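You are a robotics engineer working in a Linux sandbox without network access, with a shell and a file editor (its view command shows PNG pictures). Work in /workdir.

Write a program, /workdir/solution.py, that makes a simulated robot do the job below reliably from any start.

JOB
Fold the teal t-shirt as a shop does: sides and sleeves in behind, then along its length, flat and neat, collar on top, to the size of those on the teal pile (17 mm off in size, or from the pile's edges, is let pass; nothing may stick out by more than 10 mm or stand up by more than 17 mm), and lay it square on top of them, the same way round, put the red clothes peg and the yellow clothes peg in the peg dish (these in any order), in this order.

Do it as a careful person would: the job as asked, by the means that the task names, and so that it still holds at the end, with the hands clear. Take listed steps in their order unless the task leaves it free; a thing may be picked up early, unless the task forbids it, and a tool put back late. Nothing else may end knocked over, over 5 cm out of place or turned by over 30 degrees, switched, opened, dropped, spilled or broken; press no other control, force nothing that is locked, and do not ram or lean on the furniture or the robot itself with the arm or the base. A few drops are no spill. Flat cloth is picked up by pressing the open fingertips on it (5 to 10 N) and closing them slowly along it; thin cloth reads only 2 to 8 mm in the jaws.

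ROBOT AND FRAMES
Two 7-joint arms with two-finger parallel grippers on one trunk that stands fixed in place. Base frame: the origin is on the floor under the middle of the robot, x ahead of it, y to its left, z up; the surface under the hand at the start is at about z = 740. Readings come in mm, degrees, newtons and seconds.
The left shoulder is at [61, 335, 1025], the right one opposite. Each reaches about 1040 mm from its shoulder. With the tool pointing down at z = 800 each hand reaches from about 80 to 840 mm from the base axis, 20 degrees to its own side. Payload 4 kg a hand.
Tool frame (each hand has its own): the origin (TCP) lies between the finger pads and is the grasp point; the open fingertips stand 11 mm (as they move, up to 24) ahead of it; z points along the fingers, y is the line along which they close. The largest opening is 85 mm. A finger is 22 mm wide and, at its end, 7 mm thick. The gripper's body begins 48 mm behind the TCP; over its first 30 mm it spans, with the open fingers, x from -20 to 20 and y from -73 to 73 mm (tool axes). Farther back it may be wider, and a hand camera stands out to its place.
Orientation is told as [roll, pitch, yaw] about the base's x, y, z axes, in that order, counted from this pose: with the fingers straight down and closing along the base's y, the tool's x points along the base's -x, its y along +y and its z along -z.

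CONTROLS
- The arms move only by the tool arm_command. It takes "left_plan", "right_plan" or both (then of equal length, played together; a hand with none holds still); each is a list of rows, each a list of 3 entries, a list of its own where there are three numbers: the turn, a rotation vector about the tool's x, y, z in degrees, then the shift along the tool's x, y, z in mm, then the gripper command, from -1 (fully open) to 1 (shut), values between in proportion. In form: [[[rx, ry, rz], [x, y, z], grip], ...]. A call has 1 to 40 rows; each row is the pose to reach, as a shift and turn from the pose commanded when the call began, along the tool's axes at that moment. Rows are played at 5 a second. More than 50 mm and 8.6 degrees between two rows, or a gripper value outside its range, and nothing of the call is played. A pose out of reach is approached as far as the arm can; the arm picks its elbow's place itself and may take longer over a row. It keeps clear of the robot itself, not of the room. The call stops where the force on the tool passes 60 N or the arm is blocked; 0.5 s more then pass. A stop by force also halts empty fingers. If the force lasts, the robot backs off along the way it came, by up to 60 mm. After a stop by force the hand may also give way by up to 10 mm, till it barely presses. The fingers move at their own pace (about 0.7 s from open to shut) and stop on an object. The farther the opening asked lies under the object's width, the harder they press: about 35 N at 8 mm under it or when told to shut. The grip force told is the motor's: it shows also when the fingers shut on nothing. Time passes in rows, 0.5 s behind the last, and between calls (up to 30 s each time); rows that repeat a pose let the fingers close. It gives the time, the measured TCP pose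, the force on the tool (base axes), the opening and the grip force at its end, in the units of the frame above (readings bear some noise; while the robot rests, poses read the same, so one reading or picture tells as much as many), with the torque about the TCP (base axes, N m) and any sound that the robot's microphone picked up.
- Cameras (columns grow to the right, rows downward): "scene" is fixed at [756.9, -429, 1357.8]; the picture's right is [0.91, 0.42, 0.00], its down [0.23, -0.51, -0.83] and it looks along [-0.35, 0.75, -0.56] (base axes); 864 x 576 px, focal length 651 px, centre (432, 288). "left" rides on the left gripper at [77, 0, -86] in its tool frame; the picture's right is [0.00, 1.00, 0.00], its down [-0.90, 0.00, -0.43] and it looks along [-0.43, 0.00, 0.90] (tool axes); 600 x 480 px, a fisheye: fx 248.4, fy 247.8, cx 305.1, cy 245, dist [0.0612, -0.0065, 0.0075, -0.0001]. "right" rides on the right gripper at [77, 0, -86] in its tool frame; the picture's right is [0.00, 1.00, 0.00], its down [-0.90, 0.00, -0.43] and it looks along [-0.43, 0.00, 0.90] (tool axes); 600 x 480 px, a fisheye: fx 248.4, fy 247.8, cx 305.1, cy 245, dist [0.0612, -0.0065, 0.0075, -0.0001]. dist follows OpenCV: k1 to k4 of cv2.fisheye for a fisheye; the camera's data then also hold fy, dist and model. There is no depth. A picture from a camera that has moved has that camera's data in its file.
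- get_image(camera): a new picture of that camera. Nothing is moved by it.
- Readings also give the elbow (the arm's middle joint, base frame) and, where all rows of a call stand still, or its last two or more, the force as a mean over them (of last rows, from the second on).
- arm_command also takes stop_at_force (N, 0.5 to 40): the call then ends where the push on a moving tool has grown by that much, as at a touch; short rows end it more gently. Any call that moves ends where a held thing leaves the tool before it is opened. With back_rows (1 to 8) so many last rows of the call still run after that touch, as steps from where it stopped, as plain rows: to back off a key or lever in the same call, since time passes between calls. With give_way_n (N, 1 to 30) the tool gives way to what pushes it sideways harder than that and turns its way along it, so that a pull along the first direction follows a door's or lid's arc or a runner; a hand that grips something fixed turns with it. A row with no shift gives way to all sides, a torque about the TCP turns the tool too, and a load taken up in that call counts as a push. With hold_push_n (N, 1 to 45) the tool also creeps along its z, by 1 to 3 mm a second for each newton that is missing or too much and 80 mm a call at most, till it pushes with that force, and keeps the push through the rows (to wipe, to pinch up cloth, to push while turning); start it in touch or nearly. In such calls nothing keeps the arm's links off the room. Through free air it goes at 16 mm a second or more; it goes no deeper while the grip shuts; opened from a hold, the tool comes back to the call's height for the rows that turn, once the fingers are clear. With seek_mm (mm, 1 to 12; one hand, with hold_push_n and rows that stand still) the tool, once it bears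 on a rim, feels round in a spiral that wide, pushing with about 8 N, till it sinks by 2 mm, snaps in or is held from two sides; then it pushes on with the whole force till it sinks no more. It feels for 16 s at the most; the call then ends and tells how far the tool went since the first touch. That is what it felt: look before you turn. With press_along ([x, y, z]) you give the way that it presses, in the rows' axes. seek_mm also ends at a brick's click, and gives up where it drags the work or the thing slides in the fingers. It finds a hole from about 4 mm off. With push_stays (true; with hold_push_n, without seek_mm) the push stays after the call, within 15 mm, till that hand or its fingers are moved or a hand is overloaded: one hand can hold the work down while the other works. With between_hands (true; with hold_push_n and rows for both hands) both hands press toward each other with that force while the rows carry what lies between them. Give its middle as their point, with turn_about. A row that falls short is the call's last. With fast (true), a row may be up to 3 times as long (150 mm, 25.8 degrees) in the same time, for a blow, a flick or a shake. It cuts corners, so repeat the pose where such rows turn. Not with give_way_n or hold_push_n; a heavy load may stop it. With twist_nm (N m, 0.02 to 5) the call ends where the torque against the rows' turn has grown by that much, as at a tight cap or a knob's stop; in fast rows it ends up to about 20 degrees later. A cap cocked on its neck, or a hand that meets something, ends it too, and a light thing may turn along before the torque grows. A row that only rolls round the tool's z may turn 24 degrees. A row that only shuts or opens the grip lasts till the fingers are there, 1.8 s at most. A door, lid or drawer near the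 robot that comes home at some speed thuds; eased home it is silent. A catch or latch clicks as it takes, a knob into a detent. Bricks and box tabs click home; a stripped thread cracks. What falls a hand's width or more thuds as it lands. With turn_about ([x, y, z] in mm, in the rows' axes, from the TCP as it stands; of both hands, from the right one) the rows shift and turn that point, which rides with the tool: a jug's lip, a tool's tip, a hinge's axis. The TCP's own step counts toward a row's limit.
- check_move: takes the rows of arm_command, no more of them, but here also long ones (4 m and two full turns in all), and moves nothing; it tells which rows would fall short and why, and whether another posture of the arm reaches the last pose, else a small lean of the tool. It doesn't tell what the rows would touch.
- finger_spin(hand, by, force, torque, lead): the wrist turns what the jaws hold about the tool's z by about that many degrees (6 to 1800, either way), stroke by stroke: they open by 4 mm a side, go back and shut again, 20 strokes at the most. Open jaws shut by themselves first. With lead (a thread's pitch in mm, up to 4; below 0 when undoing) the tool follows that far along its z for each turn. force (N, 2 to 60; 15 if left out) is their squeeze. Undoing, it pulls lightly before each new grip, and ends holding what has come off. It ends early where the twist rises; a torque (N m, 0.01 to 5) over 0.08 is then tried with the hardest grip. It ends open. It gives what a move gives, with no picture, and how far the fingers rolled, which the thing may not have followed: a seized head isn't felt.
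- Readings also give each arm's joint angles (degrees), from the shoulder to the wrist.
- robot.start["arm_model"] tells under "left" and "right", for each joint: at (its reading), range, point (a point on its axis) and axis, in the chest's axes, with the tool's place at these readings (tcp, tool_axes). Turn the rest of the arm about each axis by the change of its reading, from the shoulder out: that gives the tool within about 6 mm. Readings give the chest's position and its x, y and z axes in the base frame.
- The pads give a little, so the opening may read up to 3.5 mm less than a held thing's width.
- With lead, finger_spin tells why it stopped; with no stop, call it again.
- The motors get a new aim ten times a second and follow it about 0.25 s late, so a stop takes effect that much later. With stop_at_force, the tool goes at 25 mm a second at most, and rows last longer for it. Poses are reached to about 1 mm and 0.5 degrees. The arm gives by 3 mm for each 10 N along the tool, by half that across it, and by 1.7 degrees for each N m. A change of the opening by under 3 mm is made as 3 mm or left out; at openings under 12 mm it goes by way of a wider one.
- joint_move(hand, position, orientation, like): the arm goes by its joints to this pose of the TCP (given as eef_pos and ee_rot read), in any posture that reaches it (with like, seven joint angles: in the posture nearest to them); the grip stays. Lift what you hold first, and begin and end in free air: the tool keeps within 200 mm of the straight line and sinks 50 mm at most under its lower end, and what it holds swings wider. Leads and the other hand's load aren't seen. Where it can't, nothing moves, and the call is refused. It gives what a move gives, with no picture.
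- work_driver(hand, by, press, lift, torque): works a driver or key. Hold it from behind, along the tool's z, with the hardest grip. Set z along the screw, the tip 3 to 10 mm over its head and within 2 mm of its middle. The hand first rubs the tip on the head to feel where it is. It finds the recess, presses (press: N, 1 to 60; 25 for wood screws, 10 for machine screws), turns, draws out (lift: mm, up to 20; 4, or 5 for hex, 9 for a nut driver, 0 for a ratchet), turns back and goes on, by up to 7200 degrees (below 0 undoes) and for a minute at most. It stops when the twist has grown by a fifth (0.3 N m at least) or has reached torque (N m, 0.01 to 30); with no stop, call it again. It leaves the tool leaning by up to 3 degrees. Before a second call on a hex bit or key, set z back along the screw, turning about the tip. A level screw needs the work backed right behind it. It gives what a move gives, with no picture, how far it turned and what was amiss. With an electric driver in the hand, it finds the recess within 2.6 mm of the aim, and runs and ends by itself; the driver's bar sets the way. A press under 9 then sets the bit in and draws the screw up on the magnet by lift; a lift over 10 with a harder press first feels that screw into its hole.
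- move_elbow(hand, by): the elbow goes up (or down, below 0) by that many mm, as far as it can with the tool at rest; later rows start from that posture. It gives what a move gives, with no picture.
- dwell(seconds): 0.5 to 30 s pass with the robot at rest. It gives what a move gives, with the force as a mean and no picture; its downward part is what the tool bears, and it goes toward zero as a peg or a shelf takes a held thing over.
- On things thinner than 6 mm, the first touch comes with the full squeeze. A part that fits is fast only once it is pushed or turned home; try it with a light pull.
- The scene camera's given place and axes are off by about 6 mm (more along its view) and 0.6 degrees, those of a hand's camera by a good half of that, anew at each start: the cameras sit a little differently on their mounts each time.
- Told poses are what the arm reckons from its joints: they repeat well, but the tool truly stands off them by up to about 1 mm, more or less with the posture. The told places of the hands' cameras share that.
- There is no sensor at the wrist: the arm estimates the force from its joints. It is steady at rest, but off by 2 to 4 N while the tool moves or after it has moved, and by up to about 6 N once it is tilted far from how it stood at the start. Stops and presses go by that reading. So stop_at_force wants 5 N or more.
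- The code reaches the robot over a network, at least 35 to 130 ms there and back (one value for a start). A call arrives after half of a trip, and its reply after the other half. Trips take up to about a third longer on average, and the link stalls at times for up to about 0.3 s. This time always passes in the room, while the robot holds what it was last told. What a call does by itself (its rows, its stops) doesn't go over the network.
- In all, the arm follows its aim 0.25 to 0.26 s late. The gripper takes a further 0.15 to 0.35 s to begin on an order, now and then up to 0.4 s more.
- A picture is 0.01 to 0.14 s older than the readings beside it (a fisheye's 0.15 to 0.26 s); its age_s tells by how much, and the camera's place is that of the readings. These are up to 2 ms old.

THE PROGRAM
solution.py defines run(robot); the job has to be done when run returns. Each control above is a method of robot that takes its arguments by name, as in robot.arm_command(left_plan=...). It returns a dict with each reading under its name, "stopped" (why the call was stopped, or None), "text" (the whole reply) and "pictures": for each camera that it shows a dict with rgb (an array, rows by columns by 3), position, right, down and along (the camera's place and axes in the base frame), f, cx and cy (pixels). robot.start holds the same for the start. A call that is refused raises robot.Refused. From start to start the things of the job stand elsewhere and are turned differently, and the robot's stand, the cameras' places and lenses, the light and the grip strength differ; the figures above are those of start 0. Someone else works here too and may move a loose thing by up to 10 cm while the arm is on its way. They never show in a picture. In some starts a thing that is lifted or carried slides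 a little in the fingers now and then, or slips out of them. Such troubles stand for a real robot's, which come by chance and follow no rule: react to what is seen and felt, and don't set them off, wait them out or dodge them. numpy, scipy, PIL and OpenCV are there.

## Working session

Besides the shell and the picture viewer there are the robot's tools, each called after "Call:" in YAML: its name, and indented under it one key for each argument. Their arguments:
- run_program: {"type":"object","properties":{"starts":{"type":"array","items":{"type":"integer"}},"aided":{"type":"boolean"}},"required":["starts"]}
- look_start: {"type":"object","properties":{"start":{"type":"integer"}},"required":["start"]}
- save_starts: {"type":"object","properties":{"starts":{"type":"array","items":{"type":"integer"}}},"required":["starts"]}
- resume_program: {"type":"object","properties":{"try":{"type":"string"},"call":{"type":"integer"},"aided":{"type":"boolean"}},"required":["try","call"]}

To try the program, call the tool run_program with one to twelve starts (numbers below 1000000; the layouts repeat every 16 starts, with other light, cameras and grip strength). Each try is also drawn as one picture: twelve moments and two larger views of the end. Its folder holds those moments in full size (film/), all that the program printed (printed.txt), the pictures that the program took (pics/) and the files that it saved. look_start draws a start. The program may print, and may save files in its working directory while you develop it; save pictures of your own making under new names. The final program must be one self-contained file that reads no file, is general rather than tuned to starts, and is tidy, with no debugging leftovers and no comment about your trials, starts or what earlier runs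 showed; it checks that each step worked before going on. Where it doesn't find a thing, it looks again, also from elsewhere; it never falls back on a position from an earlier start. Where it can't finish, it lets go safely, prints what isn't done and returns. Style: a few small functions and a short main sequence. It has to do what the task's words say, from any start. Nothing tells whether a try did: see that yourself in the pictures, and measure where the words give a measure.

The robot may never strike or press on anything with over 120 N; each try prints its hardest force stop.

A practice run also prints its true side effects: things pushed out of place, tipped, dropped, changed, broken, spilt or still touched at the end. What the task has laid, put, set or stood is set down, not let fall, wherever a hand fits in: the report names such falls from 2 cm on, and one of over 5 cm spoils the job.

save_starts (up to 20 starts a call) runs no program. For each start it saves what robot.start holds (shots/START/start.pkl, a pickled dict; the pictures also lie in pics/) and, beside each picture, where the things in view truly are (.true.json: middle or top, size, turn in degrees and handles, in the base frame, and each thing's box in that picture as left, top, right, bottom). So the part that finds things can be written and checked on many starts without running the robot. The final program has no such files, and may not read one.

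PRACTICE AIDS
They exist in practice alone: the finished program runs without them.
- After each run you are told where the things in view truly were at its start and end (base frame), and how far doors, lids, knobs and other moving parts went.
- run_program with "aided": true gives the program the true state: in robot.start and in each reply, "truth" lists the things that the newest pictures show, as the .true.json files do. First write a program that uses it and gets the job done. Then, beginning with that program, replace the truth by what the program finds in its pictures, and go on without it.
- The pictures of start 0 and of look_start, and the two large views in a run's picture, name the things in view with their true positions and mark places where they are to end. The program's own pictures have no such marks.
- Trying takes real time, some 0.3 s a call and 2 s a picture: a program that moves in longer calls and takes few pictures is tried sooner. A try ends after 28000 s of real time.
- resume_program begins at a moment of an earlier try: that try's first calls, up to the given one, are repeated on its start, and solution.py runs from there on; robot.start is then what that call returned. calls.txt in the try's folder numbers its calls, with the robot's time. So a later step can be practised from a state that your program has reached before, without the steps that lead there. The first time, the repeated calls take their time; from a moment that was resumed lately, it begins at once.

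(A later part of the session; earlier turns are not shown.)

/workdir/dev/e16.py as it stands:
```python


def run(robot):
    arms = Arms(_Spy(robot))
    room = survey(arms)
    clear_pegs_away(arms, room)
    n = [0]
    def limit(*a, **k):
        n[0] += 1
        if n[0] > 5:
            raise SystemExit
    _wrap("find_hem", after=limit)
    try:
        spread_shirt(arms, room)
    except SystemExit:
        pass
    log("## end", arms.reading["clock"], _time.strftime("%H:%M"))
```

```bash
cd /workdir; cat dev/build.sh; wc -l dev/p/*.py dev/hooks.py dev/e16.py; cat dev/p/0head.py dev/p/1arms.py
```

```text
#!/bin/sh
cd /workdir; if [ -n "$1" ]; then cat dev/p/*.py dev/hooks.py dev/$1.py > solution.py; else cat dev/p/*.py > solution.py; fi; python -m py_compile solution.py
   48 dev/p/0head.py
  175 dev/p/1arms.py
  193 dev/p/2see.py
   87 dev/p/3room.py
  114 dev/p/4cloth.py
  109 dev/p/5spread.py
   77 dev/p/7pegs.py
  111 dev/hooks.py
   17 dev/e16.py
  931 total
"""Fold the teal t-shirt, lay it on the teal pile, then put the red and the yellow peg in the dish.

Lengths are in mm and angles in degrees, in the robot's base frame.
"""
from collections import namedtuple

import cv2
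import numpy as np
from scipy.optimize import least_squares
from scipy.spatial.transform import Rotation

TABLE = 740.0
HANDS = ("left", "right")
SIDE = {"left": 1, "right": -1}


class Trouble(Exception):
    """A step did not work out."""


def unit(heading):
    return np.stack([np.cos(np.radians(heading)), np.sin(np.radians(heading))], -1)


def heading_of(v):
    return np.degrees(np.arctan2(v[1], v[0]))


def wrapped(angle, period=360):
    return (angle + period / 2) % period - period / 2


def size(v):
    return np.linalg.norm(v, axis=-1)


class Frame:
    """A place and a heading on the table; its own coordinates run ahead and to the left."""

    def __init__(self, origin, heading):
        self.origin, self.heading = np.array(origin, float), heading
        self.ahead, self.left = unit(heading), unit(heading + 90)

    def base(self, points):
        return self.origin + np.asarray(points) @ [self.ahead, self.left]

    def own(self, points):
        return (np.asarray(points) - self.origin) @ np.transpose([self.ahead, self.left])


# ---------------------------------------------------------------- moving the arms

# A hand's pose: the point held at the fingertips, the yaw, the lean of the fingers toward x and y,
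# the opening, and where that point lies across the fingers' width.
PLACE, ATTITUDE, LEAN = slice(0, 3), slice(3, 6), slice(4, 6)
Z, YAW, GAP, EDGE = 2, 3, 6, 7
DOWN = np.diag([-1.0, 1.0, -1.0])
SHOULDER = {hand: np.array([60.0, 333.0 * SIDE[hand], 1025.0]) for hand in HANDS}
UPPER_ARM, FOREARM, WRIST_TO_TIP = 421.0, 314.0, 333.0
# Balls that enclose a hand and its camera: back from the fingertips, toward the camera, radius.
HAND_BALLS = np.array([[55, 0, 22], [115, 0, 48], [190, 0, 48], [260, 0, 48], [333, 0, 52], [112, 85, 30], [190, 75, 30]])
RADII = np.r_[HAND_BALLS[:, 2], 50, 50, 55]
LEANS = np.array([(x, y) for x in range(-84, 85, 6) for y in range(-84, 85, 6)], float)


def tool_axes(attitude):
    yaw, x, y = np.transpose(attitude)
    lean = Rotation.from_rotvec(np.stack([y, -x, 0 * x], -1), degrees=True)
    return (lean * Rotation.from_rotvec(np.stack([0 * x, 0 * x, yaw], -1), degrees=True)).as_matrix() @ DOWN


def attitude_of(axes, yaw_near):
    lean = unit(heading_of(axes[:, 2])) * np.degrees(np.arccos(np.clip(-axes[2, 2], -1, 1)))
    flat = Rotation.from_rotvec([-lean[1], lean[0], 0], degrees=True).as_matrix() @ axes @ DOWN
    return np.r_[yaw_near + wrapped(heading_of(flat[:, 0]) - yaw_near), lean]


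def tcp_of(pose):
    fingertips = np.sqrt(57.5 ** 2 - (pose[GAP] / 2 - 5.5) ** 2) - 33
    return pose[PLACE] - tool_axes(pose[ATTITUDE]) @ [pose[EDGE], 0, fingertips]


def bearing(hand, place):
    return heading_of(np.asarray(place)[:2] - SHOULDER[hand][:2])


def arm_shapes(hand, place, attitudes):
    """For each attitude: the balls that enclose the arm, and by how much it is beyond its joints' easy range."""
    axes = tool_axes(attitudes)
    balls = place - axes[:, None, :, 2] * HAND_BALLS[:, :1] + axes[:, None, :, 0] * HAND_BALLS[:, 1:2]
    wrist = place - axes[:, :, 2] * WRIST_TO_TIP
    span = size(wrist - SHOULDER[hand])[:, None]
    along = (wrist - SHOULDER[hand]) / span
    up = [0, 0, 1] - along * along[:, 2:]
    bend = np.arccos(np.clip((span ** 2 + FOREARM ** 2 - UPPER_ARM ** 2) / (2 * span * FOREARM), -1, 1))
    forearm = np.cos(bend) * along - np.sin(bend) * up / size(up)[:, None]
    wrist_bend = np.degrees(np.arccos(np.clip((forearm * axes[:, :, 2]).sum(1), -1, 1)))
    strain = np.max([0 * wrist_bend, span[:, 0] - 706, 300 - span[:, 0], 3 * (wrist_bend - 106)], 0)
    arm = wrist[:, None] - forearm[:, None] * FOREARM * np.array([[1 / 3], [2 / 3], [1]])
    return np.concatenate([balls, arm], 1), strain


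class Arms:
    """Both arms, moved by the points at their fingertips; the hands lean as reach and room demand."""

    def __init__(self, robot):
        self.robot, self.reading, self.pose = robot, robot.start, {}
        self.room, self.camera_offset = None, {hand: np.zeros(2) for hand in HANDS}
        for hand in HANDS:
            roll = SIDE[hand] * self.reading[hand + "_joint angles"][6]
            self.pose[hand] = np.array([0, 0, 0, 180 - roll + bearing(hand, self.reading[hand + "_eef_pos"]), 0, 0, self.opening(hand), 0])
            self.take_reading(hand)

    def opening(self, hand):
        return min(85.0, self.reading[hand + "_grip_width"])

    def holds(self, hand):
        return self.pose[hand][GAP] == 0 and self.opening(hand) > 0.6

    def take_reading(self, hand):
        pose = self.pose[hand]
        axes = Rotation.from_euler("xyz", self.reading[hand + "_ee_rot"], degrees=True).as_matrix() @ DOWN
        pose[ATTITUDE] = attitude_of(axes, pose[YAW])
        pose[PLACE] += self.reading[hand + "_eef_pos"] - tcp_of(pose)

    def play(self, paths, pace=45, **options):
        """Runs through a list of poses for each hand; False if the arms were stopped or fell short."""
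        rows, last = [], {hand: self.pose[hand] for hand in paths}
        for poses in zip(*paths.values()):
            goal = dict(zip(paths, poses))
            steps = max(max(size(tcp_of(goal[h]) - tcp_of(last[h])) / pace, 1,
                            (abs(goal[h][YAW] - last[h][YAW]) + size(goal[h][LEAN] - last[h][LEAN])) / 8.2) for h in paths)
            for t in np.linspace(0, 1, int(np.ceil(steps)) + 1)[1:]:
                rows.append({h: last[h] + (goal[h] - last[h]) * t for h in paths})
            last = goal
        return all(self.send(rows[i:i + 40], **options) for i in range(0, len(rows), 40))

    def send(self, rows, **options):
        plans = {}
        for hand in rows[0]:
            origin, axes = tcp_of(self.pose[hand]), tool_axes(self.pose[hand][ATTITUDE])
            plans[hand + "_plan"] = [[Rotation.from_matrix(axes.T @ tool_axes(row[hand][ATTITUDE])).as_rotvec(degrees=True).tolist(),
                                      (axes.T @ (tcp_of(row[hand]) - origin)).tolist(),
                                      float(np.clip(1 - row[hand][GAP] / 42.5, -1, 1))] for row in rows]
        self.reading = self.robot.arm_command(**plans, **options)
        arrived = not self.reading["stopped"]
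        for hand, pose in rows[-1].items():
            arrived &= size(tcp_of(pose) - self.reading[hand + "_eef_pos"]) < 9 + 0.5 * size(self.reading[hand + "_force"])
        for hand, pose in rows[-1].items():
            if arrived:
                self.pose[hand] = pose.copy()
            else:
                self.pose[hand][YAW] = (self.pose[hand][YAW] + pose[YAW]) / 2
                self.take_reading(hand)
        return arrived

    def choose(self, places, choices):
        """Picks for each hand the cheapest of its (attitudes, costs) that reaches its place and keeps clear."""
        shapes, costs = {}, {}
        for hand in HANDS:
            attitudes, cost = choices.get(hand, (self.pose[hand][None, ATTITUDE], 0))
            shapes[hand], strain = arm_shapes(hand, places.get(hand, self.pose[hand][PLACE]), attitudes)
            free = self.room.distance(shapes[hand]) if self.room else shapes[hand][..., 2] - TABLE
            costs[hand] = cost + 60 * strain ** 2 + 30 * np.maximum(RADII + 6 - free, 0).max(1) ** 2
        best = {hand: np.argmin(costs[hand]) for hand in HANDS}
        for weight in (0.02, 0.1, 0.5, 3, 3):
            for hand, other in (HANDS, HANDS[::-1]):
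                apart = size(shapes[hand][:, :, None] - shapes[other][best[other]]) - RADII[:, None] - RADII
                best[hand] = np.argmin(costs[hand] + weight * np.maximum(95 - apart.min((1, 2)), 0) ** 2)
        return {hand: choices[hand][0][best[hand]] for hand in choices}

    def route(self, ways, attitudes=None, gap=None):
        """Poses along a list of places for each hand, turning evenly toward the wished attitudes."""
        paths = {hand: [] for hand in ways}
        count = len(next(iter(ways.values())))
        for k in range(count):
            choices = {}
            for hand in ways:
                now = self.pose[hand][ATTITUDE]
                wish = now + (np.array((attitudes or {}).get(hand, [now[0], 0, 0])) - now) * (k + 1) / count
                choices[hand] = (wish + np.c_[0 * LEANS[:, 0], LEANS], size(LEANS) ** 2)
            places = {hand: np.array(ways[hand][k], float) for hand in ways}
            for hand, attitude in self.choose(places, choices).items():
                paths[hand].append(np.r_[places[hand], attitude, self.pose[hand][GAP] if gap is None else gap, self.pose[hand][EDGE]])
        return paths

    def move(self, ways, attitudes=None, gap=None, **options):
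        return self.play(self.route(ways, attitudes, gap), **options)

    def travel(self, places, attitudes=None, gap=None):
        """Takes empty hands to their places, high above the things on the table."""
        ways = {}
        for hand, place in places.items():
            start = np.maximum(self.pose[hand][PLACE], [-np.inf, -np.inf, TABLE + 110])
            ways[hand] = np.linspace(start, np.maximum(place, [-np.inf, -np.inf, TABLE + 110]), 4)
        if not (self.move(ways, attitudes, gap) or self.move({hand: way[-1:] for hand, way in ways.items()}, attitudes, gap)):
            raise Trouble("an arm could not get where it had to")

    def shift(self, hands, steps, **options):
        """Steps of (shift, gap) from where the hands are, without turning them."""
        return self.play({hand: [np.r_[self.pose[hand][PLACE] + shift, self.pose[hand][ATTITUDE], gap, self.pose[hand][EDGE]]
                                 for shift, gap in steps] for hand in hands}, **options)

    def rest(self, *hands):
        """Draws hands back to their own sides, out of the other's way and view."""
        places = {hand: np.array([380, 450 * SIDE[hand], 1000.0]) for hand in hands}
        places = {hand: place for hand, place in places.items() if size(place - self.pose[hand][PLACE]) > 20}
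        if places:
            self.travel(places, {hand: [180, 0, 0] for hand in places})

    def only(self, hand):
        self.rest(*(other for other in HANDS if other != hand))
        return hand

    def look(self, hand, spot, height=350, yaw=180):
        """A picture from above a spot."""
        self.travel({hand: np.r_[spot - unit(yaw - 180) * 100, TABLE + height]}, {hand: [yaw, 0, 0]}, None if self.holds(hand) else 85)
        return self.picture(hand)

    def picture(self, hand):
        picture = dict(self.robot.get_image(camera=hand)["pictures"][hand])
        picture["position"] = picture["position"] + tool_axes(self.pose[hand][ATTITUDE])[:, :2] @ self.camera_offset[hand]
        return picture
```

```bash
cd /workdir; cat dev/p/2see.py dev/p/3room.py
```

```text
# ---------------------------------------------------------------- seeing

FINGERS_IN_PICTURE = np.array([(175, 268), (245, 268), (262, 375), (350, 375), (368, 268), (440, 268), (545, 480), (65, 480)])
PEG_HUES = {"red": (-25, 22), "yellow": (32, 75)}
Pile = namedtuple("Pile", "frame length width top")
Dish = namedtuple("Dish", "centre radius")
DISH_RIM, DISH_FLOOR = TABLE + 42, TABLE + 7
# The shirt when flat: the hem's width, its length, and half its outline from the hem to the neck.
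HEM, LENGTH = 317.0, 430.0
HALF_SHIRT = np.array([(0, HEM / 2), (-255, HEM / 2), (-265, 195), (-345, 225), (-400, 125), (-LENGTH, 50)])


def pixels(picture, points):
    x, y, z = ((points - picture["position"]) @ picture[axis] for axis in ("right", "down", "along"))
    off_axis = np.hypot(x, y) + 1e-9
    angle = np.arctan2(off_axis, z)
    scale = angle * np.polyval([*picture["dist"][::-1], 1], angle ** 2) / off_axis
    return np.stack([picture["cx"] + picture["f"] * scale * x, picture["cy"] + picture["fy"] * scale * y], -1)


def disc(radius):
    return cv2.getStructuringElement(cv2.MORPH_ELLIPSE, (2 * radius + 1, 2 * radius + 1))


def area(outline):
    return cv2.contourArea(np.float32(outline))


def middle(outline):
    moments = cv2.moments(np.float32(outline))
    return np.array([moments["m10"], moments["m01"]]) / moments["m00"]


def depth_in(outline, point):
    """How far a point lies inside an outline; below 0 outside."""
    return cv2.pointPolygonTest(np.float32(outline), (float(point[0]), float(point[1])), True)


def rectangle(frame, length, width):
    return frame.base(np.array([(1, 1), (-1, 1), (-1, -1), (1, -1)]) * [length / 2, width / 2])


class View:
    """A hand camera's picture, redrawn as a map of the plane at height z, with the table's colour as white."""

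    def __init__(self, picture, centre, z=TABLE + 4, half=400, cell=2.0):
        self.eye, self.z, self.cell, self.corner = picture["position"], z, cell, np.asarray(centre) - half
        steps = np.arange(0, 2 * half, cell)
        spots = pixels(picture, np.stack(np.meshgrid(self.corner[0] + steps, self.corner[1] + steps, [z]), -1)[:, :, 0]).astype(np.float32)
        clear = cv2.circle(np.zeros(picture["rgb"].shape[:2], np.uint8), (int(picture["cx"]), int(picture["cy"])), 285, 1, -1)
        self.seen = cv2.remap(cv2.fillPoly(clear, [FINGERS_IN_PICTURE], 0), spots, None, cv2.INTER_NEAREST) > 0
        rgb = cv2.remap(cv2.GaussianBlur(picture["rgb"], (0, 0), 0.6), spots, None, cv2.INTER_LINEAR).astype(np.float32) + 1
        pale = rgb.min(2)
        self.rgb = rgb / np.median(rgb[self.seen & (pale > 0.75 * np.percentile(pale[self.seen], 95))], 0)
        red, green, blue = self.rgb.transpose(2, 0, 1)
        self.teal = self.seen & (green > 1.24 * red) & (green > 0.85 * blue) & (blue > 1.05 * red)
        self.orange = self.seen & (red > 1.4 * blue) & (red > 1.2 * green) & (red > 0.2)

    def outlines(self, mask, least=0):
        """The outlines of a mask's blobs in the base frame, the largest first."""
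        found = cv2.findContours(mask.astype(np.uint8), cv2.RETR_EXTERNAL, cv2.CHAIN_APPROX_NONE)[0]
        found = [self.corner + contour[:, 0] * self.cell for contour in found]
        return sorted((outline for outline in found if area(outline) > least), key=area, reverse=True)

    def inside(self, outline):
        cells = np.round((outline - self.corner) / self.cell).astype(np.int32)
        return cv2.fillPoly(np.zeros(self.seen.shape, np.uint8), [cells], 1) > 0

    def moved_to(self, points, z, to):
        """Where points at height z appear on the plane at height `to`."""
        return self.eye[:2] + (points - self.eye[:2]) * (self.eye[2] - to) / (self.eye[2] - z)

    def cloth(self, pile=None):
        """The outlines of teal things, without the pile if that is given."""
        mask = cv2.morphologyEx(self.teal.astype(np.uint8), cv2.MORPH_CLOSE, disc(1))
        if pile:
            corners = rectangle(pile.frame, pile.length + 22, pile.width + 22)
            corners = np.r_[self.moved_to(corners, TABLE, self.z), self.moved_to(corners, pile.top, self.z)]
            mask[self.inside(cv2.convexHull(np.float32(corners))[:, 0])] = 0
        return self.outlines(cv2.morphologyEx(mask, cv2.MORPH_OPEN, disc(1)), 8000)

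    def print_on(self, cloth):
        """The outline of the orange print on a piece of cloth, if it shows."""
        pale = (self.inside(cloth) & ~self.teal & (self.rgb[..., 0] > 0.45)).astype(np.uint8)
        for outline in self.outlines(cv2.morphologyEx(pale, cv2.MORPH_OPEN, disc(int(6 / self.cell))), 300):
            red, _, blue = np.median(self.rgb[self.inside(outline)], 0)
            if red > 1.2 * blue:
                return outline

    def table(self):
        """The table's near edge (x) and its left edge (y)."""
        pale = (self.rgb.min(2) > 0.58) & (self.rgb.min(2) > 0.75 * self.rgb.max(2)) & self.seen
        top = self.inside(self.outlines(cv2.morphologyEx(pale.astype(np.uint8), cv2.MORPH_OPEN, disc(6)))[0])
        near = int(np.percentile(top.argmax(1)[top.any(1)], 35))
        left = np.percentile(len(top) - top[::-1, near + 10:near + 130].argmax(0), 50)
        return tuple(self.corner + np.array([near, left]) * self.cell)

    def dish(self):
        for outline in self.outlines(cv2.morphologyEx(self.orange.astype(np.uint8), cv2.MORPH_OPEN, disc(5)), 9000):
            centre, radius = cv2.minEnclosingCircle(np.float32(outline))
            if radius < 100 and area(outline) > 0.8 * np.pi * radius ** 2:
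                return Dish(np.array(centre), radius)

    def pegs(self, colour):
        """The frames of the pegs of that colour that lie on the bare table."""
        red, green, blue = self.rgb.transpose(2, 0, 1)
        hue = np.degrees(np.arctan2(0.866 * (green - blue), red - (green + blue) / 2))
        tint = (red - blue) / red
        tint -= cv2.medianBlur(np.uint8(np.clip(tint, -0.5, 0.5) * 200 + 100), 2 * int(35 / self.cell) + 1) / 200 - 0.5
        low, high = PEG_HUES[colour]
        mask = (self.seen & (tint > 0.13) & (red > 0.2) & (hue > low) & (hue < high)).astype(np.uint8)
        found = []
        for outline in self.outlines(cv2.morphologyEx(mask, cv2.MORPH_CLOSE, disc(int(6 / self.cell))), 350):
            centre, sides, _ = cv2.minAreaRect(np.float32(outline))
            around = self.inside(centre + (outline - centre) * 2) & ~self.inside(centre + (outline - centre) * 1.6) & self.seen
            if 50 < max(sides) < 100 and min(sides) < 42 and around.any() and np.median(self.rgb[around].min(1)) > 0.55:
                moments = cv2.moments(np.float32(outline))
                heading = np.degrees(np.arctan2(2 * moments["mu11"], moments["mu20"] - moments["mu02"])) / 2
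                own = Frame(middle(outline), heading).own(outline)
                found.append(Frame(middle(outline) + unit(heading) * (own[:, 0].max() + own[:, 0].min()) / 2, heading))
        return found


def crowding(values):
    """Where values crowd most, and how much they crowd."""
    counts, edges = np.histogram(values, np.arange(-600, 600.5))
    counts = cv2.GaussianBlur(counts.astype(float), (0, 0), 2.0).ravel()
    return edges[counts.argmax()] + 0.5, (counts ** 2).sum()


def squared_up(outline, centre, heading, spread=40):
    """The frame in which an outline's straight edges run ahead and across; its origin stays at centre."""
    frames = [Frame(centre, heading + turn) for turn in np.arange(-spread, spread, 0.5)]
    return max(frames, key=lambda frame: sum(crowding(values)[1] for values in frame.own(outline).T))


def pile_in(view, top):
    """The pile in a view drawn at the height of its top: a rectangle with the print nearer to the collar than the lettering."""
    for cloth in view.cloth():
        mark = view.print_on(cloth)
        if mark is None or area(mark) < 1500:
            continue
        centre = middle(mark)
        lettering = view.inside(cloth) & (view.rgb.min(2) > 0.55) & ~view.inside(centre + (mark - centre) * 1.25)
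        lettering &= cv2.erode(view.inside(cloth).astype(np.uint8), disc(int(10 / view.cell))) > 0
        if lettering.any():
            away = centre - view.corner - np.argwhere(lettering)[:, ::-1].mean(0) * view.cell
            frame = squared_up(cloth[size(cloth - centre) < 180], centre, heading_of(away), 25)
            ahead, left = frame.own(cloth).T
            rear, right, left_edge = (crowding(values)[0] for values in (ahead[ahead < 0], left[left < 0], left[left > 0]))
            front = ahead[np.abs(left) < 75].max()
            return Pile(Frame(frame.base([(front + rear) / 2, (right + left_edge) / 2]), frame.heading), front - rear, left_edge - right, top)


def inward(outline, reach=45):
    """For each point of an outline: the way into the cloth, and how far the point juts out."""
    steps = int(reach / size(np.diff(outline, axis=0)).mean())
    before, after = np.roll(outline, steps, 0), np.roll(outline, -steps, 0)
    normal = (after - before)[:, ::-1] * [-1, 1] * np.sign(cv2.contourArea(np.float32(outline), oriented=True))
    normal /= size(normal)[:, None] + 1e-9
    return normal, (((before + after) / 2 - outline) * normal).sum(1)


def tip_of(outline, score):
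    """A spot to pinch, just inside the jutting point of the outline that scores best."""
    normal, jut = inward(outline)
    best = np.argmax(score + jut)
    return outline[best] + normal[best] * 17


def find_hem(outline):
    """The hem, a straight edge with square corners: a frame in its middle that looks outward, and its width."""
    corners = cv2.approxPolyDP(cv2.convexHull(np.float32(outline)), 4, True)[:, 0].astype(float)
    best, least = None, 10
    for right in corners:
        for left in corners:
            width = size(left - right)
            if HEM - 35 < width < HEM + 18:
                frame = Frame((left + right) / 2, heading_of(left - right) - 90)
                sides = [(-a, side * width / 2) for a in range(10, 120, 10) for side in (1, -1)]
                model = frame.base(sides + [(0, b) for b in np.linspace(-width / 2, width / 2, 20)])
                miss = size(model[:, None] - outline).min(1).mean() + 0.1 * abs(width - HEM)
                if miss < least and frame.own(middle(outline))[0] < -60:
                    best, least = (frame, width), miss
    return best


def edges_between(own, near, far):
    """The right and the left limit of an outline (in its own frame) between two stations."""
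    across = own[(own[:, 0] >= near) & (own[:, 0] <= far), 1]
    return np.array([across.min(), across.max()]) if len(across) else np.zeros(2)


# ---------------------------------------------------------------- the table and what stands on it

class Room:
    """The table's edges, the pile, the dish, and the best place between them for the flat shirt."""

    def __init__(self, near, left, pile, dish):
        self.near, self.left, self.pile, self.dish = near, left, pile, dish
        self.front = max(near + 30, 320)
        shirt = np.linspace(HALF_SHIRT[:-1], HALF_SHIRT[1:], 8).reshape(-1, 2)
        shirt = np.r_[shirt, shirt * [1, -1]]
        frames = [Frame([self.front, y] + unit(turn) * LENGTH, turn)
                  for y in np.arange(pile.frame.origin[1], dish.centre[1], 5) for turn in (-10, -5, 0, 5, 10)]
        self.hem = max(frames, key=lambda f: min(self.margins(f.base(shirt)).min(), 55) - 0.04 * abs(f.origin[1]) - 0.7 * abs(f.heading))
        self.centre = self.hem.base([-LENGTH / 2, 0])
        ys = self.centre[1] + np.arange(-225, 226, 5)
        ys = ys[self.margins(np.stack(np.meshgrid(self.front + np.arange(60, 470, 10), ys), -1)).min((0, 2)) > 0]
        # The free lane across the table runs from its end before the robot to its end toward `side`.
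        self.side = 1 if self.centre[1] > 0 else -1
        self.lane = np.array([ys.min() + 45, ys.max() - 35] if self.side > 0 else [ys.max() - 45, ys.min() + 35])

    def margins(self, points):
        """How far points lie beside the pile and beside the dish."""
        beyond = np.abs(self.pile.frame.own(points)) - [self.pile.length / 2 + 8, self.pile.width / 2 + 8]
        return np.array([size(np.maximum(beyond, 0)) + np.minimum(beyond.max(-1), 0), size(points - self.dish.centre) - self.dish.radius])

    def distance(self, points):
        beside, z = np.maximum(self.margins(points[..., :2]), 0), points[..., 2]
        above = np.maximum([z - self.pile.top, z - DISH_RIM], 0)
        return np.minimum(np.hypot(beside, above).min(0), z - TABLE)


def search(arms, hand, find, z, what, first=None):
    """Looks from one place after another until `find` sees something in the view."""
    arms.only(hand)
    spots = [(560, 220), (480, 420), (720, 220), (560, -50), (420, 100), (700, 420)]
    for spot in ([] if first is None else [first]) + [np.array([x, y * SIDE[hand] - 150 * (hand == "right")], float) for x, y in spots]:
        found = find(View(arms.look(hand, spot, 390), spot, z, 450))
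        if found:
            return found
    raise Trouble(f"{what} could not be found")


def find_pile(arms, top, near):
    pile = search(arms, "right", lambda view: pile_in(view, top), top, "the pile", near)
    for _ in range(3):
        spot = pile.frame.origin
        pile = pile_in(View(arms.look("right", spot, 340), spot, top - 8, 200, 1.0), top) or pile
        if size(pile.frame.origin - spot) < 25:
            break
    return pile


def measure_pile(arms):
    """Sights the pile's print from three sides, which gives its height and how the right camera sits on its hand."""
    rough = search(arms, "right", lambda view: pile_in(view, TABLE + 60), TABLE + 60, "the pile")
    spot, sights = rough.frame.origin, []
    for turn, aside in ((80, (0, -70)), (0, (-30, 110)), (-80, (0, -70))):
        view = View(arms.look("right", spot + aside, 340, 180 + bearing("right", spot) + turn), spot, rough.top, 150, 1.0)
        mark = view.print_on(rectangle(rough.frame, rough.length, rough.width))
        if mark is not None:
            sights.append((view, middle(mark), tool_axes(arms.pose["right"][ATTITUDE])[:2, :2]))

    def misfit(guess):
        misses = [view.moved_to(seen, view.z, guess[2]) + axes @ guess[3:] - guess[:2] for view, seen, axes in sights]
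        return np.r_[np.ravel(misses), 0.02 * (guess[:3] - [*spot, rough.top]), 0.1 * guess[3:]]

    fit = least_squares(misfit, [*spot, rough.top, 0, 0]).x
    arms.camera_offset["right"] = fit[3:]
    return find_pile(arms, fit[2], spot)


def find_dish(arms, near=None):
    if near is not None:
        dish = View(arms.look(arms.only("left"), near, 220), near, DISH_RIM, 200, 1.0).dish()
        if dish:
            return dish
    return search(arms, "left", View.dish, DISH_RIM, "the dish", near)


def survey(arms):
    arms.rest(*HANDS)
    pile = measure_pile(arms)
    near, left = search(arms, "left", View.table, TABLE, "the table")
    arms.room = Room(near, left, pile, find_dish(arms))
    return arms.room
```

```bash
cd /workdir; cat dev/p/4cloth.py dev/p/5spread.py dev/p/7pegs.py
```

```text
# ---------------------------------------------------------------- handling cloth

def pinch(arms, spots, facing=None, leans=None, firm=0.15, gap=32, floor=TABLE - 1.5):
    """Presses the fingertips on the cloth and shuts them; they close across the heading that the hand faces."""
    choices = {}
    for hand, spot in spots.items():
        turn, lean = (values.ravel() for values in np.meshgrid(np.arange(-130, 131, 5.0), np.arange(-15, 61, 3.0)))
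        heading = bearing(hand, spot) + turn
        lean = unit(heading) * lean[:, None]
        cost = size(lean - (leans or {}).get(hand, 0)) ** 2 + 0.02 * turn ** 2
        choices[hand] = (np.c_[180 + heading, lean], cost + (firm * (heading - facing[hand]) ** 2 if facing else 0))
    attitudes = arms.choose({hand: np.r_[spot, floor + 12] for hand, spot in spots.items()}, choices)
    arms.travel({hand: np.r_[spot, floor + 110] for hand, spot in spots.items()}, attitudes, gap)
    for deeper in (0, 2.5):
        paths = {}
        for hand, spot in spots.items():
            edge = -11 * np.clip(attitudes[hand][1:] @ unit(attitudes[hand][0] - 180) / 15, -1, 1)
            paths[hand] = [np.r_[spot, floor - deeper + above, attitudes[hand], opening, edge]
                           for above, opening in ((30, gap), (10, gap), (2, gap), (0, gap), (0, gap / 2), (0, 0))]
        arms.play(paths)
        spots = {hand: spot for hand, spot in spots.items() if not arms.holds(hand)}
        if not spots:
            return
        arms.shift(spots, [((0, 0, 4), gap)])
    raise Trouble("the fingers missed the cloth")


def carry(arms, ways, attitudes=None, **options):
    if not arms.move(ways, attitudes, **options) or not all(map(arms.holds, ways)):
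        raise Trouble("the cloth was lost or an arm was stopped")


def release(arms, hands, away, gap=26):
    arms.shift(hands, [((0, 0, 0), gap), (np.r_[away * 12, 10], gap), (np.r_[away * 12, 55], gap)])


def put_down(arms, room):
    """Lowers whatever the hands still hold onto the free part of the table, and lets go."""
    holding = [hand for hand in HANDS if arms.holds(hand)]
    for hand in HANDS:
        if hand not in holding:
            arms.shift([hand], [((0, 0, 0), 60), ((0, 0, 50), 60)])
    if len(holding) == 1:
        hand = arms.only(holding[0])
        high = max(arms.pose[hand][Z], TABLE + 150)
        arms.move({hand: [np.r_[arms.pose[hand][:2], high], np.r_[room.centre, high], np.r_[room.centre + [100, 0], TABLE + 40]]})
    elif holding:
        arms.move({hand: [np.r_[arms.pose[hand][:2], TABLE + 30 + 60 * (room.margins(arms.pose[hand][:2]).min() < 30)]] for hand in holding})
    if holding:
        release(arms, holding, np.zeros(2), 50)


class Hold:
    """One hand, or both with the cloth stretched between them, taken along by their middle."""

    def __init__(self, arms, span=None):
        self.arms, self.hands = arms, [hand for hand in HANDS if arms.holds(hand)]
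        left, right = arms.pose[self.hands[0]][:2], arms.pose[self.hands[-1]][:2]
        self.centre, self.span = (left + right) / 2, span or size(left - right)
        self.heading = wrapped(heading_of(left - right) - 90) if len(self.hands) == 2 else 0

    def through(self, stations, heading=None, attitudes=None, **options):
        """Carries the cloth through (middle, z) stations, turning evenly to a heading."""
        heading = self.heading if heading is None else heading
        headings = np.linspace(self.heading, heading, len(stations) + 1)[1:]
        ways = {hand: [np.r_[centre + unit(h + 90) * SIDE[hand] * self.span / 2, z] for (centre, z), h in zip(stations, headings)]
                for hand in self.hands}
        if attitudes is None:
            middles = {hand: 180 + bearing(hand, ways[hand][-1]) for hand in self.hands}
            attitudes = {hand: [m + np.clip(self.arms.pose[hand][YAW] + heading - self.heading - m, -70, 70), 0, 0] for hand, m in middles.items()}
        carry(self.arms, ways, attitudes, **options)
        self.centre, self.heading = stations[-1][0], heading

    def hoist(self, over, high, attitudes=None):
        """Peels the cloth off the table, so that it ends hanging above `over`."""
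        self.through([(self.centre + (over - self.centre) * along, TABLE + (high - TABLE) * up)
                      for along, up in ((0.05, 0.15), (0.3, 0.4), (0.7, 0.7), (1, 1))], attitudes=attitudes)

    def bring(self, spot, high, heading=None, attitudes=None):
        self.through([(place, high) for place in np.linspace(self.centre, spot, 6)[1:]], heading, attitudes)

    def draw_out(self, touch, way, length, run=None, floor=TABLE, end=8, attitudes=None):
        """Touches the hanging cloth down and lays it flat along `way`; what the run has no room for sinks at its start."""
        run = run or length
        stations = [(touch - way * 20, floor + length + 30)] * 3 + [(touch, floor + length - 5), (touch + way * 12, floor + run - 12)]
        stations += [(touch + way * run * t, floor + run * (1 - t) + end * t + 20 * np.sin(np.pi * t)) for t in (0.25, 0.5, 0.7, 0.88, 1)]
        self.through(stations, attitudes=attitudes, pace=38)


def fold_over(arms, goals, attitudes=None, rise=0.42, end=8):
    """Carries pinched cloth in an arc to its goal, and lets go there."""
    ways, turns = {}, np.linspace(0, np.pi, 9)[1:, None]
    for hand, goal in goals.items():
        start = arms.pose[hand][:2]
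        ways[hand] = np.c_[start + (goal - start) * (1 - np.cos(turns)) / 2, TABLE + end * turns / np.pi + rise * size(goal - start) * np.sin(turns)]
    carry(arms, ways, attitudes or {hand: arms.pose[hand][ATTITUDE] for hand in goals})
    release(arms, goals, (goal - start) / size(goal - start))


def see_shirt(arms, room, spot=None, z=TABLE + 4):
    """A view that shows the whole shirt, and the shirt's outline in it."""
    spot, found = room.centre if spot is None else spot, None
    for height in (360, 420, 450):
        view = View(arms.look(arms.only("right"), spot, height), spot, z, 440)
        cloths = [cloth for cloth in view.cloth(room.pile) if middle(cloth)[0] > room.near - 60]
        if cloths:
            found = view, cloths[0]
            unseen = view.inside(cloths[0]) & (cv2.dilate(np.uint8(~view.seen), disc(3)) > 0)
            if not unseen.any() and size(middle(cloths[0]) - spot) < 170:
                break
            spot = (cloths[0].min(0) + cloths[0].max(0)) / 2
    return found or search(arms, "right", lambda view: next(((view, cloth) for cloth in view.cloth(room.pile)), None), z, "the t-shirt")


# ---------------------------------------------------------------- spreading the shirt

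def crossing(left, right):
    """How far hands at these two spots are turned from standing side by side before the robot."""
    return wrapped(heading_of(left - right) - 90 - heading_of((left + right) / 2 - [60, 0]))


def grippable(room, outline):
    """A penalty for the points of an outline where the fingers have no room."""
    return -5 * np.maximum(35 - room.margins(outline).min(0), 0) - 5 * np.maximum(room.near + 5 - outline[:, 0], 0)


def take_both_ends(arms, room, cloth):
    """Hangs the shirt from one tip and draws it out in a strip; the other hand takes the strip's free end."""
    far, near = HANDS[::room.side]
    pinch(arms, {arms.only(far): tip_of(cloth, size(cloth - middle(cloth)) + grippable(room, cloth))}, gap=40)
    touch = np.array([room.front + 30, room.lane[0] + room.side * 90])
    hold = Hold(arms)
    hold.hoist(middle(cloth), TABLE + 600)
    hold.bring(touch - [20, 0], TABLE + 600)
    hold.draw_out(touch, unit(0), 500, 450, end=45)
    spot = touch + [130, 130 * SIDE[near]]
    strips = View(arms.look(near, spot, 330), touch + [130, 0]).cloth(room.pile)
    if not strips:
        raise Trouble("the strip of cloth could not be seen")
    pinch(arms, {near: tip_of(strips[0], size(strips[0] - hold.centre) + grippable(room, strips[0]))}, gap=40)


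def take_new_tip(arms, room, cloth, held):
    """Takes the tip that hung lowest, and of the two spots just held the one that is farther from it."""
    low = tip_of(cloth, room.side * (held[0][1] - cloth[:, 1]) + grippable(room, cloth))
    end = max(held, key=lambda spot: size(spot - low))
    end = tip_of(cloth, size(cloth - low) - 2 * np.maximum(size(cloth - end) - 60, 0) + grippable(room, cloth))
    left, right = (low, end) if abs(crossing(low, end)) < 90 else (end, low)
    pinch(arms, {"left": left, "right": right}, gap=40)


def lay_across(arms, room, over):
    """Lays the shirt, hanging from two tips, sideways along the lane; gives the two spots where it was let go."""
    hold, way = Hold(arms), np.array([0.0, room.side])
    touch = np.array([room.front + 20 + hold.span / 2, room.lane[0]])
    hold.hoist(hold.centre if over is None else over, TABLE + 440)
    hold.bring(touch - way * 20, TABLE + 440, -90 * room.side)
    hold.draw_out(touch, way, 345, min(345, abs(room.lane[1] - room.lane[0])), end=20)
    held = [arms.pose[hand][:2].copy() for hand in HANDS]
    release(arms, HANDS, way, 40)
    return held


def lay_by_hem(arms, room, hem, width, front_up):
    """Lays the shirt down by its hem, front down if the hands can take it so, else sideways; True if its front stays up."""
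    corners = [hem.base([-15, side * (width / 2 - 16)]) for side in (1, -1)]
    left, right = corners[::-1] if front_up else corners
    straight = abs(crossing(left, right)) < 112
    if not straight:
        left, right = right, left
    heading = room.hem.heading if straight else -90 * room.side
    turn = heading - wrapped(heading_of(left - right) - 90)
    pinch(arms, {"left": left, "right": right}, {"left": bearing("left", left) - turn / 2, "right": bearing("right", right) - turn / 2}, gap=30)
    hold = Hold(arms, min(width + 12, HEM + 6) - 32)
    hold.hoist(hem.base([-200, 0]), TABLE + 530)
    if straight:
        touch, way, run = room.hem.base([-LENGTH, 0]), room.hem.ahead, LENGTH - 15
    else:
        touch, way, run = np.array([room.front + 260, room.lane[1]]), unit(heading), abs(room.lane[1] - room.lane[0])
    hold.bring(touch - way * 20, TABLE + 530, heading)
    hold.draw_out(touch, way, LENGTH - 15, min(run, LENGTH - 15))
    release(arms, HANDS, way, 30)
    return not straight and front_up == (abs(wrapped(hem.heading)) < 90)


def flat_shirt(room, cloth, hem, width):
    """The frame of a shirt that lies flat at its place: the middle of its hem, looking away from its neck."""
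    own = hem.own(cloth)
    length = -own[:, 0].min()
    body = np.array([edges_between(own, a - 10, a + 10) for a in (-40, -130, -220)])
    neck, chest = edges_between(own, -length, 14 - length), edges_between(own, -350, -270)
    if (size(hem.origin - room.hem.origin) < 70 and abs(wrapped(hem.heading - room.hem.heading)) < 15 and abs(length - LENGTH) < 18
            and np.diff(body).min() > HEM - 22 and 70 < np.diff(neck)[0] < 190 and abs(neck.mean()) < 25 and min(chest * [-1, 1]) > HEM / 2 + 5):
        slope, offset = np.polyfit([-40, -130, -220, -length, -length], [*body.mean(1), neck.mean(), neck.mean()], 1)
        return Frame(hem.base([0, offset]), hem.heading + np.degrees(slope))


def spread_shirt(arms, room):
    """Works on the shirt until it lies flat, front down, with its hem at the far side; gives its frame and outline."""
    held, front_up, tries = None, False, 0
    for _ in range(20):
        view, cloth = see_shirt(arms, room)
        hem = find_hem(cloth)
        try:
            if hem and tries < 5:
                front_up = front_up or view.print_on(cloth) is not None
                shirt = flat_shirt(room, cloth, *hem)
                if shirt and not front_up:
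                    return shirt, cloth
                held, tries = None, tries + 1
                front_up = lay_by_hem(arms, room, *hem, front_up)
            elif held and tries < 2:
                take_new_tip(arms, room, cloth, held)
                held, tries = lay_across(arms, room, middle(cloth)), tries + 1
            else:
                take_both_ends(arms, room, cloth)
                held, front_up, tries = lay_across(arms, room, None), False, 0
        except Trouble:
            put_down(arms, room)
            held, front_up = None, False
    raise Trouble("the t-shirt would not lie flat")


# ---------------------------------------------------------------- the pegs

def find_peg(arms, room, colour, near=None):
    def on_table(view):
        return next((peg for peg in view.pegs(colour) if peg.origin[0] > room.near and peg.origin[1] < room.left), None)

    return search(arms, "left", on_table, TABLE + 10, f"the {colour} peg", near)


def yaw_along(heading, spot):
    """The left hand's yaw that sets its fingers either side of something that points this way."""
    facing = bearing("left", spot)
    return 180 + facing + wrapped(heading - facing, 180)


def pick_peg(arms, room, colour):
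    peg = None
    for _ in range(6):
        peg = peg or find_peg(arms, room, colour)
        spot, yaw = peg.origin, yaw_along(peg.heading, peg.origin)
        arms.travel({"left": np.r_[spot - unit(yaw - 180) * 40, TABLE + 110]}, {"left": [yaw, 0, 0]}, 85)
        peg = next(iter(View(arms.picture("left"), spot, TABLE + 12, 170, 1.0).pegs(colour)), None)
        if peg is None or size(peg.origin - spot) > 25:
            continue
        attitude = {"left": [yaw_along(peg.heading, peg.origin), 0, 0]}
        arms.move({"left": [np.r_[peg.origin, TABLE + 55], np.r_[peg.origin, TABLE + 24]]}, attitude, 46)
        if arms.shift(["left"], [((0, 0, -21), 46)], stop_at_force=12):
            arms.shift(["left"], [((0, 0, 0), 0)])
            arms.shift(["left"], [((0, 0, 18), 0)])
            if 9 < arms.opening("left") < 30:
                return
        arms.shift(["left"], [((0, 0, 0), 46), ((0, 0, 60), 46)])
        peg = None
    raise Trouble(f"the {colour} peg could not be picked up")


def set_peg_down(arms, spot, floor):
    """Lowers the held peg onto a spot and opens; False if it was lost on the way."""
    attitude = {"left": arms.pose["left"][ATTITUDE]}
    if arms.opening("left") > 6:
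        arms.move({"left": [np.r_[spot, max(arms.pose["left"][Z] - 60, floor + 55)], np.r_[spot, floor + 25]]}, attitude)
    held = arms.opening("left") > 6
    if held:
        arms.shift(["left"], [((0, 0, floor + 4 - arms.pose["left"][Z]), 0)], stop_at_force=9)
    gap = arms.opening("left") + 13
    arms.shift(["left"], [((0, 0, 0), gap), ((0, 0, 70), gap)])
    return held


def clear_pegs_away(arms, room):
    """Sets aside the pegs that lie where the shirt is to be spread."""
    limit = room.centre[1] + 295
    for _ in range(6):
        pegs = {colour: find_peg(arms, room, colour) for colour in PEG_HUES}
        colour = min(pegs, key=lambda colour: pegs[colour].origin[1])
        start = pegs.pop(colour).origin
        if start[1] > limit:
            return
        spots = np.stack(np.meshgrid(room.near + np.arange(70, 400, 10), np.arange(limit + 25, room.left - 55, 10)), -1).reshape(-1, 2)
        if not len(spots):
            return
        free = np.min([room.margins(spots).min(0), size(spots - pegs.popitem()[1].origin) - 35, size(spots - SHOULDER["left"][:2]) - 230], 0)
        spot = spots[np.argmax(np.minimum(free, 75) - 0.05 * size(spots - start))]
        pick_peg(arms, room, colour)
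        arms.move({"left": [np.r_[place, TABLE + 60] for place in np.linspace(arms.pose["left"][:2], spot, 3)]}, {"left": [180, 0, 0]})
        set_peg_down(arms, spot, TABLE)


def put_peg_in_dish(arms, room, colour, aside):
    for _ in range(4):
        pick_peg(arms, room, colour)
        room.dish = find_dish(arms, room.dish.centre)
        if set_peg_down(arms, room.dish.centre + [0, aside], DISH_FLOOR + 2):
            return
    raise Trouble(f"the {colour} peg did not get into the dish")
```

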